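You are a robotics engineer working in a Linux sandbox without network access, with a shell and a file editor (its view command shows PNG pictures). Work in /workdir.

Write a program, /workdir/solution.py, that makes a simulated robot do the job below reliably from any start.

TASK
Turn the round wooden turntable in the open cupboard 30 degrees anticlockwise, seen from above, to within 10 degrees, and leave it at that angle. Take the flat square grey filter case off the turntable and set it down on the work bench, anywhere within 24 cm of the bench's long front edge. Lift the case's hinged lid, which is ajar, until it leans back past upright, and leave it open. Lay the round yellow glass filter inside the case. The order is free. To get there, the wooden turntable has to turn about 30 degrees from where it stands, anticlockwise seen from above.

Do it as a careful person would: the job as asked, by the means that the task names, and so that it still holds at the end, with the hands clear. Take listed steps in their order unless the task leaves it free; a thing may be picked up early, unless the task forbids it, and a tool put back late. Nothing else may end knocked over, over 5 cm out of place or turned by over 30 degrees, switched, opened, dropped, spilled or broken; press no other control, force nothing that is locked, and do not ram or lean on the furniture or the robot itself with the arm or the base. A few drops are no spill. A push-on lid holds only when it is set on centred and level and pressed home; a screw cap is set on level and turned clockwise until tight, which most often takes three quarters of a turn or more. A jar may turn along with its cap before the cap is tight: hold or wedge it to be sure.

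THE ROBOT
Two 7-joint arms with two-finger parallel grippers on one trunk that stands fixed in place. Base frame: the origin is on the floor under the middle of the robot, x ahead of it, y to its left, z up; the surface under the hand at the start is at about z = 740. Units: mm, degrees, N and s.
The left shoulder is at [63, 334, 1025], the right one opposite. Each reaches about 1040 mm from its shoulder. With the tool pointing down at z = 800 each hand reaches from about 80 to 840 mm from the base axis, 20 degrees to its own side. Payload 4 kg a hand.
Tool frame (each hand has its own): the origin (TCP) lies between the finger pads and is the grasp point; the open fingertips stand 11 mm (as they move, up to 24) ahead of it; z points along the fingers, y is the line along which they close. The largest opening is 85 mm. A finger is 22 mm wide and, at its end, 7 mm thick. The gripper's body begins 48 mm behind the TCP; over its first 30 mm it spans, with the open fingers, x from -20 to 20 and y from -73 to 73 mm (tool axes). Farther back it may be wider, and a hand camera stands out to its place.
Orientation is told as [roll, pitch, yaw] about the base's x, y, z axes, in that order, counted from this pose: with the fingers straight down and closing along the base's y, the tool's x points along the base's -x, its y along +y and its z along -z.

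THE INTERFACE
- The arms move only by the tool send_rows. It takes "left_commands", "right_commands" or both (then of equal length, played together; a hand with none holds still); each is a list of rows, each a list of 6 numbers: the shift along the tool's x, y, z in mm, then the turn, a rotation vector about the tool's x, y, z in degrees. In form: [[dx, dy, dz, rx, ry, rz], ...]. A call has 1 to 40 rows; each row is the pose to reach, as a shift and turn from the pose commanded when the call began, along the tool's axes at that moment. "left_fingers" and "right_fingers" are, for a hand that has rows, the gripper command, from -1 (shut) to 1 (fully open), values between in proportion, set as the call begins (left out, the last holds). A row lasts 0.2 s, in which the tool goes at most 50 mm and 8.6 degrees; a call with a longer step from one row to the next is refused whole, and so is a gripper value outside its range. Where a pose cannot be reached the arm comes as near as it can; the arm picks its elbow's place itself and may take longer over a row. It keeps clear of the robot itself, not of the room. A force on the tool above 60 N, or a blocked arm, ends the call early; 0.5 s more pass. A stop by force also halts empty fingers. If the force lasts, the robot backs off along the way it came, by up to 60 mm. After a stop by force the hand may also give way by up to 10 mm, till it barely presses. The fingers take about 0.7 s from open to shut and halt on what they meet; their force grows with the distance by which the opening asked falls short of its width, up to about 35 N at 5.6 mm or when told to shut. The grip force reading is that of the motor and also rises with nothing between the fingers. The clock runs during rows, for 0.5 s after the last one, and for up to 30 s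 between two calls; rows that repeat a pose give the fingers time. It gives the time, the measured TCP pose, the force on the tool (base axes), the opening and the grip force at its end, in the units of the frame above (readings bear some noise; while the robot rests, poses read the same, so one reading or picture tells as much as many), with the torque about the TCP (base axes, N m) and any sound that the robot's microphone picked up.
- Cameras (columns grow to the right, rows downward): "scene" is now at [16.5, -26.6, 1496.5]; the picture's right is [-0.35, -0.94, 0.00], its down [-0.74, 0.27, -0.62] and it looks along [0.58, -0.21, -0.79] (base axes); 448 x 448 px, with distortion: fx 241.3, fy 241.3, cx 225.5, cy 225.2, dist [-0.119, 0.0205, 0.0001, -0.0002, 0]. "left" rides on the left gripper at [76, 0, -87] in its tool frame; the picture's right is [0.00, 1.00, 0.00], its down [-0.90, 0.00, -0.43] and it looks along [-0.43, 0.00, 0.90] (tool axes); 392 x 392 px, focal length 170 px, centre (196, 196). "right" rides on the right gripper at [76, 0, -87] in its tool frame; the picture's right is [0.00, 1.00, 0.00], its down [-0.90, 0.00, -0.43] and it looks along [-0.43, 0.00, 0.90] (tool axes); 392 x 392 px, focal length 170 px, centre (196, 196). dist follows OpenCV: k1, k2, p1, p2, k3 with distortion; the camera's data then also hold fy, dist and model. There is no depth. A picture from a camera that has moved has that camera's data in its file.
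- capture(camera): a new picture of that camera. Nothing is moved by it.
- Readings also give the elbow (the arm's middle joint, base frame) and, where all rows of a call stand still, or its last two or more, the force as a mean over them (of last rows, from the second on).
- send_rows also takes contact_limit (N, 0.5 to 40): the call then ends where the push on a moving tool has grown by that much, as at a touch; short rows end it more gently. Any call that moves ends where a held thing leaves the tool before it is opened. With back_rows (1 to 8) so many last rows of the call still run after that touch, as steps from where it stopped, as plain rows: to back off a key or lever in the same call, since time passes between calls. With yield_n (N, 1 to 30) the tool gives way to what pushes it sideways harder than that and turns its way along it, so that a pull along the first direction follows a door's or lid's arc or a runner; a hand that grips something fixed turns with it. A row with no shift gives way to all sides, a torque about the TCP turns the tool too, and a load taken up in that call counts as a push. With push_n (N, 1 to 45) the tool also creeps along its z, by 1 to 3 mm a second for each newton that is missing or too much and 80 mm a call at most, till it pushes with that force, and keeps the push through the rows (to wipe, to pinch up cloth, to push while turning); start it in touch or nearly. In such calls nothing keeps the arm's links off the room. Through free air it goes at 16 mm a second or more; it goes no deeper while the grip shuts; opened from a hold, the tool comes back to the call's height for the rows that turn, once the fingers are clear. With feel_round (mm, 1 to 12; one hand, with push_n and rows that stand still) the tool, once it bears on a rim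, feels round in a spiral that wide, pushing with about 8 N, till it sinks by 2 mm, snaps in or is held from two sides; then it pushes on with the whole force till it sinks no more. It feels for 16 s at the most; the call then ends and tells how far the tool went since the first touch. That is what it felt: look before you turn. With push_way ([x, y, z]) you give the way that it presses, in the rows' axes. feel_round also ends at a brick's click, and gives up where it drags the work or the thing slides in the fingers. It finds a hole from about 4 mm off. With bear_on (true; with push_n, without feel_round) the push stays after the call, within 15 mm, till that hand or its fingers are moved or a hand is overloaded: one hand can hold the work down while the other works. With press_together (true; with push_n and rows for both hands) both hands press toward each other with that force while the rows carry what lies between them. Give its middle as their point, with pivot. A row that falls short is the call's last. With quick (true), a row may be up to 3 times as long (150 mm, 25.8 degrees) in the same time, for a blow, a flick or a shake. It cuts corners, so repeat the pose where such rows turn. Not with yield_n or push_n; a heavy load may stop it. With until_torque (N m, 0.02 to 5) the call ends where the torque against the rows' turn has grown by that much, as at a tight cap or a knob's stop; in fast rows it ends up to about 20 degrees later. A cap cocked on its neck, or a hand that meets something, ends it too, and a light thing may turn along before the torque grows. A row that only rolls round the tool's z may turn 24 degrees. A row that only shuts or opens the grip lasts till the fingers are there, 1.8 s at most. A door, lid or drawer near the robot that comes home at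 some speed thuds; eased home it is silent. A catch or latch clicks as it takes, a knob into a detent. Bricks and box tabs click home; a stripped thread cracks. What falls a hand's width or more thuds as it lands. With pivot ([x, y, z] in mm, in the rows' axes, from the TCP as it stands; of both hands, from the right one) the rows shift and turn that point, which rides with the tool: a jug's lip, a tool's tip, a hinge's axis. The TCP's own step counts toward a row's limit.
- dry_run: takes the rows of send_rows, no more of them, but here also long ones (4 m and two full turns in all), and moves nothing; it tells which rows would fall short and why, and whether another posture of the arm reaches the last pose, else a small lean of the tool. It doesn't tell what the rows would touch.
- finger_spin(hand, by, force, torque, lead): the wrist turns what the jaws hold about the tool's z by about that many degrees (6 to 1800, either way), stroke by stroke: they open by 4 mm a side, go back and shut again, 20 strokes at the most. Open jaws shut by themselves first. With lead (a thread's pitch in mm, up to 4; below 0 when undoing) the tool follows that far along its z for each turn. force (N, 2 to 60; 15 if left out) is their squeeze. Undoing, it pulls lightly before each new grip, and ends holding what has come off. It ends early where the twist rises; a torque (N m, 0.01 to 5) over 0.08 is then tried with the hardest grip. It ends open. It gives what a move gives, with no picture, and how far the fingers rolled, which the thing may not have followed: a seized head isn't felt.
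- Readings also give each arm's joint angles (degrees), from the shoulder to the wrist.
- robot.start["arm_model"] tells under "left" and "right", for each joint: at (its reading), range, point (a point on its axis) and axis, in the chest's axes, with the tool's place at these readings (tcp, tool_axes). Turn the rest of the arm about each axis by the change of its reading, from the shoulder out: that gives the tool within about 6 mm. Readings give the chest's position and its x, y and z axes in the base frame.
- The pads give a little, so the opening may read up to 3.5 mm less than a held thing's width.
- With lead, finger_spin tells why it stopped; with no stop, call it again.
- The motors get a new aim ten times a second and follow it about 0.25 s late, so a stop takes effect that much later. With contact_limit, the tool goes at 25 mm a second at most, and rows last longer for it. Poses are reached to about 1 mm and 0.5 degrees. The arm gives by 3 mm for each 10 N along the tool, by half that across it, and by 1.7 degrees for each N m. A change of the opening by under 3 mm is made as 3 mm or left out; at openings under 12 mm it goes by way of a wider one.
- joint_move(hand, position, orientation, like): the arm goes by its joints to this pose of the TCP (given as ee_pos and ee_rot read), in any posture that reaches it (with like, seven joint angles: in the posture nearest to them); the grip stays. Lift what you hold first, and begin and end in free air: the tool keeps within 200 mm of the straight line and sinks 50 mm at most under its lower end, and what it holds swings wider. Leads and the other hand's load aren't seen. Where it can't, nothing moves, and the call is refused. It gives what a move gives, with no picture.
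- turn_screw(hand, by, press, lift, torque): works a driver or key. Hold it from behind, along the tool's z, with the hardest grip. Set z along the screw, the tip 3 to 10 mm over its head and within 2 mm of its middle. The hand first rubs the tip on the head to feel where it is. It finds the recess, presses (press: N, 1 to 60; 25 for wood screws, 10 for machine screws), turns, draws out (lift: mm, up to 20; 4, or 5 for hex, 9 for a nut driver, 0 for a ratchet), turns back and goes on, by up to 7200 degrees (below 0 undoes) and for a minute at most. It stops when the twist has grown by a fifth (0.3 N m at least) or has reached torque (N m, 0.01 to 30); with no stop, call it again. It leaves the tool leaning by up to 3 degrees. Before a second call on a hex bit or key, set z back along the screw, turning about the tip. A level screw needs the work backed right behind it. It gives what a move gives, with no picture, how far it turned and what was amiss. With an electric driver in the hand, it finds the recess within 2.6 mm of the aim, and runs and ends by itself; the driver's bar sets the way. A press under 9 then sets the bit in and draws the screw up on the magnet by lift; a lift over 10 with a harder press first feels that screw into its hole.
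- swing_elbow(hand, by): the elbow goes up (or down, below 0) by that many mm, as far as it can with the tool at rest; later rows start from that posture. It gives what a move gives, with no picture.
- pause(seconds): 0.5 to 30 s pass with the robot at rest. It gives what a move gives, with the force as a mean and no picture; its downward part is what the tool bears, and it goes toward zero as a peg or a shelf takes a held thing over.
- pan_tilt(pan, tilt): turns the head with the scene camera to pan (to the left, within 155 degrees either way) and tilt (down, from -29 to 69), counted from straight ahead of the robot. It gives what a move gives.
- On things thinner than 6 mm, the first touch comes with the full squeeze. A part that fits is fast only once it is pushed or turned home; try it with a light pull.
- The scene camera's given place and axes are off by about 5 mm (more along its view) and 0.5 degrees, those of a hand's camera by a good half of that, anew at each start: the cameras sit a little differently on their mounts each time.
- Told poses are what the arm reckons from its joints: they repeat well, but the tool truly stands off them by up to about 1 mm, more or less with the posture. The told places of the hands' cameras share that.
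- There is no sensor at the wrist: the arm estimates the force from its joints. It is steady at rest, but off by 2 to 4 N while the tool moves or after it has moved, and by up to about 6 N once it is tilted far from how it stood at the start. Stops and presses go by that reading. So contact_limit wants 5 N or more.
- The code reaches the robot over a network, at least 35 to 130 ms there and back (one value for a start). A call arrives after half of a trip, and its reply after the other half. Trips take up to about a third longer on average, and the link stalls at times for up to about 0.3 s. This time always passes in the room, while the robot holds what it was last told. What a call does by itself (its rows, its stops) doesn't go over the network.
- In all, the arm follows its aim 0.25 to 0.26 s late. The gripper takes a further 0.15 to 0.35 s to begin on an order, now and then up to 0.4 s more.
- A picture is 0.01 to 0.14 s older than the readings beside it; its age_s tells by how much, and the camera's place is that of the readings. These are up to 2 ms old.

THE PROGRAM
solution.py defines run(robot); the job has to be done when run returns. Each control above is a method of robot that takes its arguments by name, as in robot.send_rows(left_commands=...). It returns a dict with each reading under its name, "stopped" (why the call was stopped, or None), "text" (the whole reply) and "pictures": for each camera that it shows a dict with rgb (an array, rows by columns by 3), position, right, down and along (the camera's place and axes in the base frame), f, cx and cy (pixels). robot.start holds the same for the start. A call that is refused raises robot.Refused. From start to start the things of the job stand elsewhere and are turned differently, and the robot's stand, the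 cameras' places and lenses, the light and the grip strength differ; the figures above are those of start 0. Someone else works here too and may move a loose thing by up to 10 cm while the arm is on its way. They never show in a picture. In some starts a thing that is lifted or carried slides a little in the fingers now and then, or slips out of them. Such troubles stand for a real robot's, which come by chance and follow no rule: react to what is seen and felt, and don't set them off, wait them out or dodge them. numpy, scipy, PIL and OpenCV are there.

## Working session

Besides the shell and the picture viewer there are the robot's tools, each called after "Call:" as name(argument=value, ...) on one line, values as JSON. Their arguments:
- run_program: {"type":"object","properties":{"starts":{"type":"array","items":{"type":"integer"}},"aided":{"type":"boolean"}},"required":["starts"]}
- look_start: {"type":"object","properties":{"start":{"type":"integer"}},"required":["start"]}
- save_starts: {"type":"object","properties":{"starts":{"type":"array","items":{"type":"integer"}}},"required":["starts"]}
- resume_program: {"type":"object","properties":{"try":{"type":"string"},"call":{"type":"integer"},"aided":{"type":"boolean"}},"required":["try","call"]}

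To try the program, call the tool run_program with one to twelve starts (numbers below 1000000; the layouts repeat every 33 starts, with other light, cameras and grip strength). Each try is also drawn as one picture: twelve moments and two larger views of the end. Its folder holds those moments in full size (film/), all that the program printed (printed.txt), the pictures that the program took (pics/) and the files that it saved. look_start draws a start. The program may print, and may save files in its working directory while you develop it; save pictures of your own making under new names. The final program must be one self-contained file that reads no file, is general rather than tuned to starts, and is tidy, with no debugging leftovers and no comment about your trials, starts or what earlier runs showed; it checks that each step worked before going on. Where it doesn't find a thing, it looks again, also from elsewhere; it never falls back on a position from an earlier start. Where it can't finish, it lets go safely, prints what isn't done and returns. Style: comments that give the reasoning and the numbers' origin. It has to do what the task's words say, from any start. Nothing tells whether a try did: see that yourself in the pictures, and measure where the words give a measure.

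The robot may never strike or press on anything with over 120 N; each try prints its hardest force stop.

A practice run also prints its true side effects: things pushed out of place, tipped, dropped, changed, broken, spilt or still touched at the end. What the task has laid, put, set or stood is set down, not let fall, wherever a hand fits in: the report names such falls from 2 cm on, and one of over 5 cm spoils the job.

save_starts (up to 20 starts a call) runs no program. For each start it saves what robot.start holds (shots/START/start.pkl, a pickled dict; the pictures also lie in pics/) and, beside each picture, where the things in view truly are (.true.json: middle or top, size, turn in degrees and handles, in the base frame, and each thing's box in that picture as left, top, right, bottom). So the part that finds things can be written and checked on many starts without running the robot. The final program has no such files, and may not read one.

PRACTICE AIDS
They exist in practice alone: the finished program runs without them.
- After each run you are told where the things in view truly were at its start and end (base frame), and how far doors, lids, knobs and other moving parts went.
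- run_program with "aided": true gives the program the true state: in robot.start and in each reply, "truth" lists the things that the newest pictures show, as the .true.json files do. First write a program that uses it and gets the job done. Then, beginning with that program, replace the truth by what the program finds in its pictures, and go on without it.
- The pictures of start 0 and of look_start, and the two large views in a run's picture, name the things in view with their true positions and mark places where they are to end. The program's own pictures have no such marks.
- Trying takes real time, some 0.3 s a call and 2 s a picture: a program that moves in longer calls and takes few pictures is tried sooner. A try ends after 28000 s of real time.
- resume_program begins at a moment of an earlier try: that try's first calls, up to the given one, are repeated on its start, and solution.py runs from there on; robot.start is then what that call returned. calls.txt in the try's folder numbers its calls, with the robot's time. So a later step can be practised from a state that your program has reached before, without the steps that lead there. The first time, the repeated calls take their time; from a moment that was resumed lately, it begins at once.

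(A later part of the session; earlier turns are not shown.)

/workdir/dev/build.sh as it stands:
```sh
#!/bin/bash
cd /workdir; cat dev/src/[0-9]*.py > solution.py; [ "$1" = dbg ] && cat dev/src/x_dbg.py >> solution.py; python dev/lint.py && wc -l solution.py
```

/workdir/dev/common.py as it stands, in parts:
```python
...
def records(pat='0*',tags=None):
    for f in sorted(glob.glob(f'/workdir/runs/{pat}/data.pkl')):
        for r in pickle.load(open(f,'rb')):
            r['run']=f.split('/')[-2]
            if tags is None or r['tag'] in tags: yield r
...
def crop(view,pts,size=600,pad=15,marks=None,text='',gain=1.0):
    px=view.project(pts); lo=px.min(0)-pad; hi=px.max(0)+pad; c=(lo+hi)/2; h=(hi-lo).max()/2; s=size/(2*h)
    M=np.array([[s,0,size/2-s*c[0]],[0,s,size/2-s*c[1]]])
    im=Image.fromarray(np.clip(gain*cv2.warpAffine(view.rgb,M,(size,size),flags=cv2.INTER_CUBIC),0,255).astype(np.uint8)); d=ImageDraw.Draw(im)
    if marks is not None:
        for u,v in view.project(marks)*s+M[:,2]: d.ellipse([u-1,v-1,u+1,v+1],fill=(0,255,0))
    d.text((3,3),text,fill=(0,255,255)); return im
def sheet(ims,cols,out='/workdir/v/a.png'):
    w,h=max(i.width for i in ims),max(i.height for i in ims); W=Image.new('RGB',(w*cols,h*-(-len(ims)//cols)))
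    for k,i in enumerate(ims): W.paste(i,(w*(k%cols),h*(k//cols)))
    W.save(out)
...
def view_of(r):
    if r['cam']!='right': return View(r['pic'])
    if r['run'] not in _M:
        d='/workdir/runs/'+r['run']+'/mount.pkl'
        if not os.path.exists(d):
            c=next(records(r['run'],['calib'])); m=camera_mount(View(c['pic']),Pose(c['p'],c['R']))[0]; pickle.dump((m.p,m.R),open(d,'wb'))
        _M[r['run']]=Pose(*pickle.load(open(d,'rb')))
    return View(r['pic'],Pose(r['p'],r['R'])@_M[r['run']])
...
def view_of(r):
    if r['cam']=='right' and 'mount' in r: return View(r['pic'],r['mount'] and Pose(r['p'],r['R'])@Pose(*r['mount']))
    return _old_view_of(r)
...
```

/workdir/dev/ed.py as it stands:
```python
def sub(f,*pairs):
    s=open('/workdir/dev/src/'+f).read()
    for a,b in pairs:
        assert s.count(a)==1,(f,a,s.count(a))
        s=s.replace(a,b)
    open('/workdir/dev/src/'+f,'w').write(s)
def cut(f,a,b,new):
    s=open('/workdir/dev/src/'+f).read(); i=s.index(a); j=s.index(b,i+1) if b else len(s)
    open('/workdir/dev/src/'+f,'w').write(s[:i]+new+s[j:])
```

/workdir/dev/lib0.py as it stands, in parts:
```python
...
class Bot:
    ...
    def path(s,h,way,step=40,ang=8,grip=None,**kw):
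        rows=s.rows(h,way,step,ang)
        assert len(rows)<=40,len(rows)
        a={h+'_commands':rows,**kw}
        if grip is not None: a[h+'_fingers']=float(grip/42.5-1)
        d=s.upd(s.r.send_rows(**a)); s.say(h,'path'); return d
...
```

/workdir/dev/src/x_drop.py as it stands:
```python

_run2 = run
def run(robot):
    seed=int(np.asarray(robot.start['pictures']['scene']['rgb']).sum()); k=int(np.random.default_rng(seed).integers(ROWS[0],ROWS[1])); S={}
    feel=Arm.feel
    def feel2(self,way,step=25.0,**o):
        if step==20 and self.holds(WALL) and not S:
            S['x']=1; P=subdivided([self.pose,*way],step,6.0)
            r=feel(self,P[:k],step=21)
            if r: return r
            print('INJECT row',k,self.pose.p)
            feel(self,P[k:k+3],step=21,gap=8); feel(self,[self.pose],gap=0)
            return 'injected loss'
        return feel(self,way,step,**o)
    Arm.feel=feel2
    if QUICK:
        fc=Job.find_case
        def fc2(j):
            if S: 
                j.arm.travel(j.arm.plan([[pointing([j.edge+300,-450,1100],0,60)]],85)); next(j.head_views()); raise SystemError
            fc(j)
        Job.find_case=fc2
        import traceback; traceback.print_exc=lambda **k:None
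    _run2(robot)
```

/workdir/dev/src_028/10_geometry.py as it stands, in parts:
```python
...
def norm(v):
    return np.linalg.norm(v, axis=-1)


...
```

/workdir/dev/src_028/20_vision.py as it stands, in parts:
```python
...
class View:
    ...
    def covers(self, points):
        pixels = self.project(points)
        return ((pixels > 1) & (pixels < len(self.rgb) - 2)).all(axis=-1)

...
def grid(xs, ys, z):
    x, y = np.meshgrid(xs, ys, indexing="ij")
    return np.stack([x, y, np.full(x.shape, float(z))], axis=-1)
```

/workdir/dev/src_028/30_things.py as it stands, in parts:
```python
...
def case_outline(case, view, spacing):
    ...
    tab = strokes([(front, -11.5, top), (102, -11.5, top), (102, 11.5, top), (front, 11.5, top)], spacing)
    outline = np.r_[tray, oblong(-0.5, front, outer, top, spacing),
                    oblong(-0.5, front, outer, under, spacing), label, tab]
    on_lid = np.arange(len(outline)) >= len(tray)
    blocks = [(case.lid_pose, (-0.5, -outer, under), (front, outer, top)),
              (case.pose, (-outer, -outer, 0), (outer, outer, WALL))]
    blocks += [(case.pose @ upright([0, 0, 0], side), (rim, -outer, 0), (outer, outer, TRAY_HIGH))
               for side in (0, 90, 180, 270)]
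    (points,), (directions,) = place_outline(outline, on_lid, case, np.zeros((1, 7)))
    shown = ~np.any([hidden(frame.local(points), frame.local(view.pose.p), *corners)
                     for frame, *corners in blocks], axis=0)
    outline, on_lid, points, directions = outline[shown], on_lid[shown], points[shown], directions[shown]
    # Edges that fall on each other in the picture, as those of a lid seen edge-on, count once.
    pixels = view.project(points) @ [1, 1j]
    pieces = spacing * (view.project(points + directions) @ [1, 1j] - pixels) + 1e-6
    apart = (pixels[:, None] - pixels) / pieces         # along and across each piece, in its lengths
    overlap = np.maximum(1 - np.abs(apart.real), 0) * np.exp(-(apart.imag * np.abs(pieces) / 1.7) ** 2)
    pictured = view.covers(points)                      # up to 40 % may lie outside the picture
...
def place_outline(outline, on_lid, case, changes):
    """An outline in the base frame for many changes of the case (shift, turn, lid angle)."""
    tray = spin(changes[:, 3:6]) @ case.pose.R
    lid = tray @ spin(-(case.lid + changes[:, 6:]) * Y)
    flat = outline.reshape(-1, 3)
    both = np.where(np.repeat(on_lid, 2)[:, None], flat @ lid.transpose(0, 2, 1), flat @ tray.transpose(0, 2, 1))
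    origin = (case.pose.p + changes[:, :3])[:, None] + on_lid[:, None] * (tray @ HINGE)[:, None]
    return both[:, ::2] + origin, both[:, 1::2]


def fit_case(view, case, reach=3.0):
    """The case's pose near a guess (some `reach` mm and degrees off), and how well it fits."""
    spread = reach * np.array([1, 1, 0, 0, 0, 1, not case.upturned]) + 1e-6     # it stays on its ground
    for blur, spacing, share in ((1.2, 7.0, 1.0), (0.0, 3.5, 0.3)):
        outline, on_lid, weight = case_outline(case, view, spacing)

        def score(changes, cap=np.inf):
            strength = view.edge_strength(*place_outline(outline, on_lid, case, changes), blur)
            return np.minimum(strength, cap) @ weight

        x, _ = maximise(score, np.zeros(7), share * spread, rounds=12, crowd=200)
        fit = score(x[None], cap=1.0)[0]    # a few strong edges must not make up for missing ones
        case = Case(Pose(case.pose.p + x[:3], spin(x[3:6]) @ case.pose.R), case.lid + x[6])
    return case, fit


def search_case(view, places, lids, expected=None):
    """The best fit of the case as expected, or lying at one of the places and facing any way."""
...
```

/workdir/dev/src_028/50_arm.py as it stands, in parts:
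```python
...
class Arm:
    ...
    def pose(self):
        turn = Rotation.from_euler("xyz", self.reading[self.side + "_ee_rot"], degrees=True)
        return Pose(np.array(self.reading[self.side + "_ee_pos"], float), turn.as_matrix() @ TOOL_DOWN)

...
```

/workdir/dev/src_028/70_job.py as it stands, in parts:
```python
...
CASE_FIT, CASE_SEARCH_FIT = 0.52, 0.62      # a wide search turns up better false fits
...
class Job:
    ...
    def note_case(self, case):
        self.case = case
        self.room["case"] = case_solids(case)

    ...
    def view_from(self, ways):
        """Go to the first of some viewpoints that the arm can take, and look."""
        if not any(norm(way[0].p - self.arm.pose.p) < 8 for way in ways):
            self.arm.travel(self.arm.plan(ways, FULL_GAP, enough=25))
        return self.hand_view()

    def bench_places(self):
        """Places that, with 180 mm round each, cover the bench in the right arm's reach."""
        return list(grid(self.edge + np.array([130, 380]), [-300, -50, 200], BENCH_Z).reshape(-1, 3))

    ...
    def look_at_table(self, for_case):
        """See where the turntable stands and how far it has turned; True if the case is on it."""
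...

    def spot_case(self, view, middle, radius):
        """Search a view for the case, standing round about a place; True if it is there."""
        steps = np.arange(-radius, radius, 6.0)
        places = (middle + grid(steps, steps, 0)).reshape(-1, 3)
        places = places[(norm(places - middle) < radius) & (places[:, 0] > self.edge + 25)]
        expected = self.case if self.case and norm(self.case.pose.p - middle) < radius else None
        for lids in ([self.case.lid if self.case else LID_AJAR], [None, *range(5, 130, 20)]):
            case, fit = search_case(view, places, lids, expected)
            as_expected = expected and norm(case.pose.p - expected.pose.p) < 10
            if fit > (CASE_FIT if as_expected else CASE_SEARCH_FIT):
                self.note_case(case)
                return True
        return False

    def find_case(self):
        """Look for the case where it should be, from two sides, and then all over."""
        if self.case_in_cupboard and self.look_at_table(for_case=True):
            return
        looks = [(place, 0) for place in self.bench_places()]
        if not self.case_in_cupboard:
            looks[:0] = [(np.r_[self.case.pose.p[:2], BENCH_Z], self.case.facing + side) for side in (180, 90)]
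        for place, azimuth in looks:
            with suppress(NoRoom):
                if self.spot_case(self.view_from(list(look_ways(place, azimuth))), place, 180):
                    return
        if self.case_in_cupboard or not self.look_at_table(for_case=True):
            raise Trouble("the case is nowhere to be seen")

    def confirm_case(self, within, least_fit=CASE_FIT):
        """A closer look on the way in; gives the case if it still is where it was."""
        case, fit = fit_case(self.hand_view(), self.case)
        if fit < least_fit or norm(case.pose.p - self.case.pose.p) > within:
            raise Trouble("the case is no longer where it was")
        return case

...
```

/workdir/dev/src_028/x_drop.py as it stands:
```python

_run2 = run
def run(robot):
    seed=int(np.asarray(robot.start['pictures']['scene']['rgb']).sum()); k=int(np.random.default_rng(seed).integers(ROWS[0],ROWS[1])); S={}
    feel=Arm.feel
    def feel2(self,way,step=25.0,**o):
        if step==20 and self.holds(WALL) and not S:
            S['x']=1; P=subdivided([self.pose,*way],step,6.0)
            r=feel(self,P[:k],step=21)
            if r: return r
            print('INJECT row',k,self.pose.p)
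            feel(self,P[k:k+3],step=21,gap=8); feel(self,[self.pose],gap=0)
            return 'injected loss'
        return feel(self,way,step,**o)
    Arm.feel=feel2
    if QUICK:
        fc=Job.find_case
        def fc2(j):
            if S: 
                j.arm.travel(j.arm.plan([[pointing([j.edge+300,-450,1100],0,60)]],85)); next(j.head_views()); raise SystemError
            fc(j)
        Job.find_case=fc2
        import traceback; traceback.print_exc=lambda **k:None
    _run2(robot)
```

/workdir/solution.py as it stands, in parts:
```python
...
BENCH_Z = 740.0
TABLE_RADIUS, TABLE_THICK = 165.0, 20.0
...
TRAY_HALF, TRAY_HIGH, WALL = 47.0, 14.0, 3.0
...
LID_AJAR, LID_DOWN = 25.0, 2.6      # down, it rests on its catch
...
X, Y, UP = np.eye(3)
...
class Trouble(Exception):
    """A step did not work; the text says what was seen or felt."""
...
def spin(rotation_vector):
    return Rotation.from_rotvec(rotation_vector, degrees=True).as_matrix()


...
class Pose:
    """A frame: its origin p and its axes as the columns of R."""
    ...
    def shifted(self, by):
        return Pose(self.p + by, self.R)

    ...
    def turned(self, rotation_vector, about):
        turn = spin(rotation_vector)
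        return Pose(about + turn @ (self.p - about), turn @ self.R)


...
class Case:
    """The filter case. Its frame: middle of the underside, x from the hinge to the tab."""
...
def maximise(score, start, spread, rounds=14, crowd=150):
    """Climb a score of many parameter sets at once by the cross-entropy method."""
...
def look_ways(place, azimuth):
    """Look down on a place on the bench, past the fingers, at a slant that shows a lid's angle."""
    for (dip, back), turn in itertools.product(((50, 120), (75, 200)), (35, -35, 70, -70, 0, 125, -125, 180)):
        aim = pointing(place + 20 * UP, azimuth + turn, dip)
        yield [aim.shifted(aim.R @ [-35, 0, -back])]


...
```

```bash
cd /workdir && cp -r dev/src dev/src_028 && for n in 3 4 5 9 16; do echo == $n; tail -3 runs/025_start$n/calls.txt | cut -c1-120; grep INJECT runs/025_start$n/log.txt; done; python dev/mkresume.py 025_start3 3 700 -220
```

```text
== 3
41 94.5 s joint_move
42 95.6 s pan_tilt
43 95.8 s capture
INJECT row 7 [ 662.2 -168.3 1024.1]
== 4
43 93.3 s joint_move
44 94.5 s pan_tilt
45 94.5 s capture
INJECT row 7 [ 665.  -221.7 1024.6]
== 5
41 96.3 s joint_move
42 97.4 s pan_tilt
43 97.5 s capture
INJECT row 7 [ 614.7 -170.6 1023.6]
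== 9
41 90.3 s capture
42 93.3 s joint_move
43 95.8 s joint_move
INJECT row 17 [ 601.8 -178.9  881. ]
== 16
42 114.2 s joint_move
43 115.3 s pan_tilt
44 115.3 s capture
INJECT row 17 [ 631.5 -229.3  945.7]
ATTR? pop
ATTR? get
1577 solution.py
```

Call:
resume_program(try="025_start3", call=42, aided=true)

```text
start 3: the program ran to its end; ended at 328 s after 97 calls; force stops 0; side effects: none; picture: runs/029_start3/film.png
truly, at the start (base frame, mm): wooden turntable middle [960.0, -190.0, 973.0], turned to -0.0 degrees (shut 0.0, open 360.0); grey filter case middle [884.0, -85.0, 990.0], turned -135.0 degrees; bench front strip top [365.0, 0.0, 740.0], turned -90.0 degrees; grey filter case lid middle [888.0, -88.0, 1020.0], turned to 24.6 degrees (shut 0.0, open 125.0); yellow filter middle [336.0, 115.0, 743.0], turned -27.0 degrees; grey filter case top [885.0, -85.0, 986.0], turned -135.0 degrees; wide-angle lens front cap middle [532.0, 68.0, 841.0], turned -70.0 degrees; wide-angle lens focus ring middle [532.0, 68.0, 804.0], turned to 0.0 degrees (shut 0.0, open 120.0); wide-angle lens middle [532.0, 68.0, 792.0], turned -70.0 degrees
truly, at the end (base frame, mm): wooden turntable middle [960.0, -190.0, 973.0], turned to 29.9 degrees (shut 0.0, open 360.0); grey filter case middle [390.0, -261.0, 747.0], turned -1.0 degrees; bench front strip top [365.0, 0.0, 740.0], turned -90.0 degrees; grey filter case lid middle [392.0, -188.0, 798.0], turned to 117.9 degrees (shut 0.0, open 125.0); yellow filter middle [392.0, -259.0, 747.0], turned -27.0 degrees; grey filter case top [390.0, -260.0, 743.0], turned -1.0 degrees; ultra-wide lens front cap middle [530.0, -70.0, 799.0], turned -115.0 degrees; ultra-wide lens focus ring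 middle [530.0, -70.0, 787.0], turned to 0.0 degrees (shut 0.0, open 120.0); ultra-wide lens middle [530.0, -70.0, 771.0], turned -115.0 degrees; ultra-wide lens aperture ring middle [530.0, -70.0, 760.0], turned to 0.0 degrees (shut 0.0, open 51.0); right cupboard door middle [696.0, -455.0, 990.0], turned to 128.0 degrees (shut 0.0, open 128.0); wide-angle lens front cap middle [532.0, 68.0, 841.0], turned -70.0 degrees; reportage lens front cap middle [622.0, 0.0, 829.0], turned -82.0 degrees; wide-angle lens focus ring middle [532.0, 68.0, 804.0], turned to 0.0 degrees (shut 0.0, open 120.0); reportage lens focus ring middle [622.0, 0.0, 799.0], turned to 0.0 degrees (shut 0.0, open 120.0); wide-angle lens middle [532.0, 68.0, 792.0], turned -70.0 degrees
truly, parts that move: wooden turntable turns from 0 (shut) to 360 (open) degrees: -0 at the start, -0 to 29.9 on the way, 29.9 at the end; grey filter case lid turns from 0 (shut) to 125 (open) degrees: 24.6 at the start, 13.3 to 118.3 on the way, 117.9 at the end; wide-angle lens focus ring turns from 0 (shut) to 120 (open) degrees: 0 at the start, 0 to 0 on the way, 0 at the end; cupboard wing latch turns from 0 (shut) to 90 (open) degrees: 90 at the start, 90 to 90 on the way, 90 at the end; right cupboard door turns from 0 (shut) to 128 (open) degrees: 128 at the start, 128 to 128 on the way, 128 at the end; telephoto lens aperture ring turns from 0 (shut) to 51 (open) degrees: 0 at the start, 0 to 0 on the way, 0 at the end; portrait lens focus ring turns from 0 (shut) to 120 (open) degrees: 0 at the start, 0 to 0 on the way, 0 at the end; telephoto lens focus ring turns from 0 (shut) to 120 (open) degrees: 0 at the start, 0 to 0 on the way, 0 at the end
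True
Done: turntable at 29 degrees, lid at 122 degrees.
```

```bash
cd /workdir && cat dev/src/x_shut.py && cat > dev/u14.py <<'EOF'
import sys; sys.path.insert(0,'dev')
from common import *
ims=[]
for r in records('02[3-9]*'):
    K=r['truth']
    if r['cam']!='right' or 'grey filter case lid' not in K or K['grey filter case lid']['now']>5 or 'find_case' not in r['tag']: continue
    v=view_of(r); c=np.array(K['grey filter case']['centre']); c[2]=740
    if not v.covers(c): continue
    st=np.arange(-60,60,6.); pl=(c+grid(st,st,0)).reshape(-1,3)
    out=[search_case(v,pl,l) for l in ([5],[None],[25])]
    print(r['run'],c,K['grey filter case']['yaw'],K['grey filter case']['tilt'],K['grey filter case lid']['now'],round(norm(v.pose.p-c)),[(round(norm((a.pose.p-c)[:2])),round(a.facing),round(a.lid),round(f,2)) for a,f in out],flush=True)
    ims.append(crop(v,c+grid([-70,70],[-70,70],0).reshape(-1,3),300,text=r['run']))
sheet(ims[:12],4)
EOF
timeout 550 python dev/u14.py
```

```text
_set=Job.set_table
def set_table(j):
    _set(j)
    if getattr(j,'shut',0): return
    j.shut=1; a=j.arm; to=[0,0,8,15][int(abs(j.robot.start['right_ee_pos'][0]))%4]; print('shutting to',to)
    P=lambda lid,up:pointing(replace(j.case,lid=lid).lid_pose.place([70,0,1.5])+(tip_lead(0)+up)*UP,j.case.facing+180,90)
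    way=[P(25,40),P(25,8),P(to,1 if to else -1),P(25,60)]
    plan=a.plan([way],0,['case','bench']); a.travel(plan); a.feel(way[1:3],step=4,contact_limit=6); a.feel(way[3:])
Job.set_table=set_table
023_start32 [ 335. -471.  740.] -105.0 0 -0.0 225 [(2, 165, -1, np.float64(0.82)), (1, -106, 3, np.float64(0.71)), (1, 165, -2, np.float64(0.86))]
023_start32 [ 339. -466.  740.] -110.0 0 -0.0 229 [(1, 159, -1, np.float64(0.85)), (2, -111, 3, np.float64(0.72)), (1, 159, -1, np.float64(0.86))]
023_start32 [ 339. -466.  740.] -110.0 0 -0.0 226 [(1, 159, -1, np.float64(0.88)), (2, -110, 3, np.float64(0.75)), (1, 159, -1, np.float64(0.88))]
023_start32 [ 342. -463.  740.] -114.0 0 -0.0 228 [(1, 155, -1, np.float64(0.87)), (1, -25, 3, np.float64(0.74)), (1, 155, -1, np.float64(0.87))]
023_start32 [ 342. -463.  740.] -114.0 0 -0.0 226 [(1, 156, -1, np.float64(0.88)), (2, -25, 3, np.float64(0.75)), (1, 156, -1, np.float64(0.88))]
023_start32 [ 346. -460.  740.] -119.0 0 -0.0 228 [(1, 151, -1, np.float64(0.87)), (5, 61, 3, np.float64(0.74)), (1, 151, -1, np.float64(0.87))]
023_start32 [ 346. -460.  740.] -119.0 0 -0.0 226 [(2, 151, 0, np.float64(0.76)), (1, 61, 3, np.float64(0.65)), (5, -29, -4, np.float64(0.84))]
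023_start32 [ 348. -457.  740.] -123.0 0 -0.0 224 [(5, -33, -5, np.float64(0.82)), (1, 57, 3, np.float64(0.65)), (2, 148, -4, np.float64(0.85))]
023_start32 [ 348. -457.  740.] -123.0 0 -0.0 225 [(5, -33, -5, np.float64(0.82)), (1, 57, 3, np.float64(0.66)), (3, 147, -3, np.float64(0.86))]
023_start32 [ 348. -457.  740.] -123.0 0 -0.0 226 [(1, 147, 1, np.float64(0.77)), (2, 147, 3, np.float64(0.68)), (2, 147, -1, np.float64(0.79))]
027_start6 [ 574. -154.  740.] -23.0 177 2.6 228 [(3, -112, -1, np.float64(0.56)), (2, -23, 3, np.float64(0.75)), (3, -112, -1, np.float64(0.56))]
028_start6 [ 574. -154.  740.] -23.0 177 2.6 228 [(3, -112, -1, np.float64(0.54)), (2, -23, 3, np.float64(0.73)), (3, -113, -1, np.float64(0.56))]
```

```bash
cd /workdir && cat > /tmp/e.py <<'EOF'
import sys; sys.path.insert(0,'dev')
from ed import *
cut('70_job.py','    def spot_case','    def confirm_case','''    def spot_case(self, view, middle, radius):
        """Search a view for the case, lying round about a place; True if it is there."""
        steps = np.arange(-radius, radius, 6.0)
        places = (middle + grid(steps, steps, 0)).reshape(-1, 3)
        places = places[(norm(places - middle) < radius) & (places[:, 0] > self.edge + 25)]
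        expected = self.case if self.case and norm(self.case.pose.p - middle) < radius else None
        lid = self.case.lid if self.case else LID_AJAR
        case, fit = search_case(view, places, [lid], expected)
        unmoved = expected and norm(case.pose.p - expected.pose.p) < 10
        if fit < (CASE_FIT if unmoved else CASE_SEARCH_FIT) or abs(case.lid - lid) > 15:
            case, fit = search_case(view, places, [None, *range(5, 130, 20)], case)
            if fit < CASE_SEARCH_FIT:
                return False
        self.note_case(case)
        return True

    def find_case(self):
        """Look for the case where it should be, then where it would have fallen, then all over."""
        if self.case_in_cupboard and self.look_at_table(for_case=True):
            return
        looks = [(place, 0) for place in self.bench_places()]
        if self.case:
            ground = np.minimum(self.case.pose.p, [self.top[0] - TABLE_RADIUS - TRAY_HALF, np.inf, BENCH_Z])
            looks[:0] = [(ground, self.case.facing + side) for side in (180, 90)]
        for place, azimuth in looks:
            with suppress(NoRoom):
                if self.spot_case(self.view_from(list(look_ways(place, azimuth))), place, 180):
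                    return
        if self.case_in_cupboard or not self.look_at_table(for_case=True):
            raise Trouble("the case is nowhere to be seen")

''')
sub('30_things.py',
("place_outline(outline, on_lid, case, np.zeros((1, 7)))\n    shown","place_outline(outline, on_lid, case, np.zeros((1, 4)))\n    shown"),
("place_outline(outline, on_lid, case, np.zeros((1, 7)))\n        score","place_outline(outline, on_lid, case, np.zeros((1, 4)))\n        score"),
('''    """An outline in the base frame for many changes of the case (shift, turn, lid angle)."""
    tray = spin(changes[:, 3:6]) @ case.pose.R
    lid = tray @ spin(-(case.lid + changes[:, 6:]) * Y)
''','''    """An outline in the base frame for many changes of the case: in x, y, facing and lid angle."""
    tray = spin(changes[:, 2:3] * UP) @ case.pose.R
    lid = tray @ spin(-(case.lid + changes[:, 3:]) * Y)
'''),
("(case.pose.p + changes[:, :3])[:, None]","(case.pose.p + changes[:, :2] @ [X, Y])[:, None]"),
("    spread = reach * np.array([1, 1, 0, 0, 0, 1, not case.upturned]) + 1e-6     # it stays on its ground\n",
 "    spread = reach * np.array([1, 1, 1, not case.upturned]) + 1e-6\n"),
("maximise(score, np.zeros(7), share","maximise(score, np.zeros(4), share"),
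("Case(Pose(case.pose.p + x[:3], spin(x[3:6]) @ case.pose.R), case.lid + x[6])","Case(case.pose.turned(x[2] * UP, case.pose.p).shifted(x[:2] @ [X, Y]), case.lid + x[3])"),
)
EOF
python /tmp/e.py && dev/build.sh dbg && cat dev/src/x_drop.py >> solution.py && echo 'ROWS=(4,12); QUICK=False' >> solution.py
```

```text
ATTR? get
ATTR? pop
1580 solution.py
```

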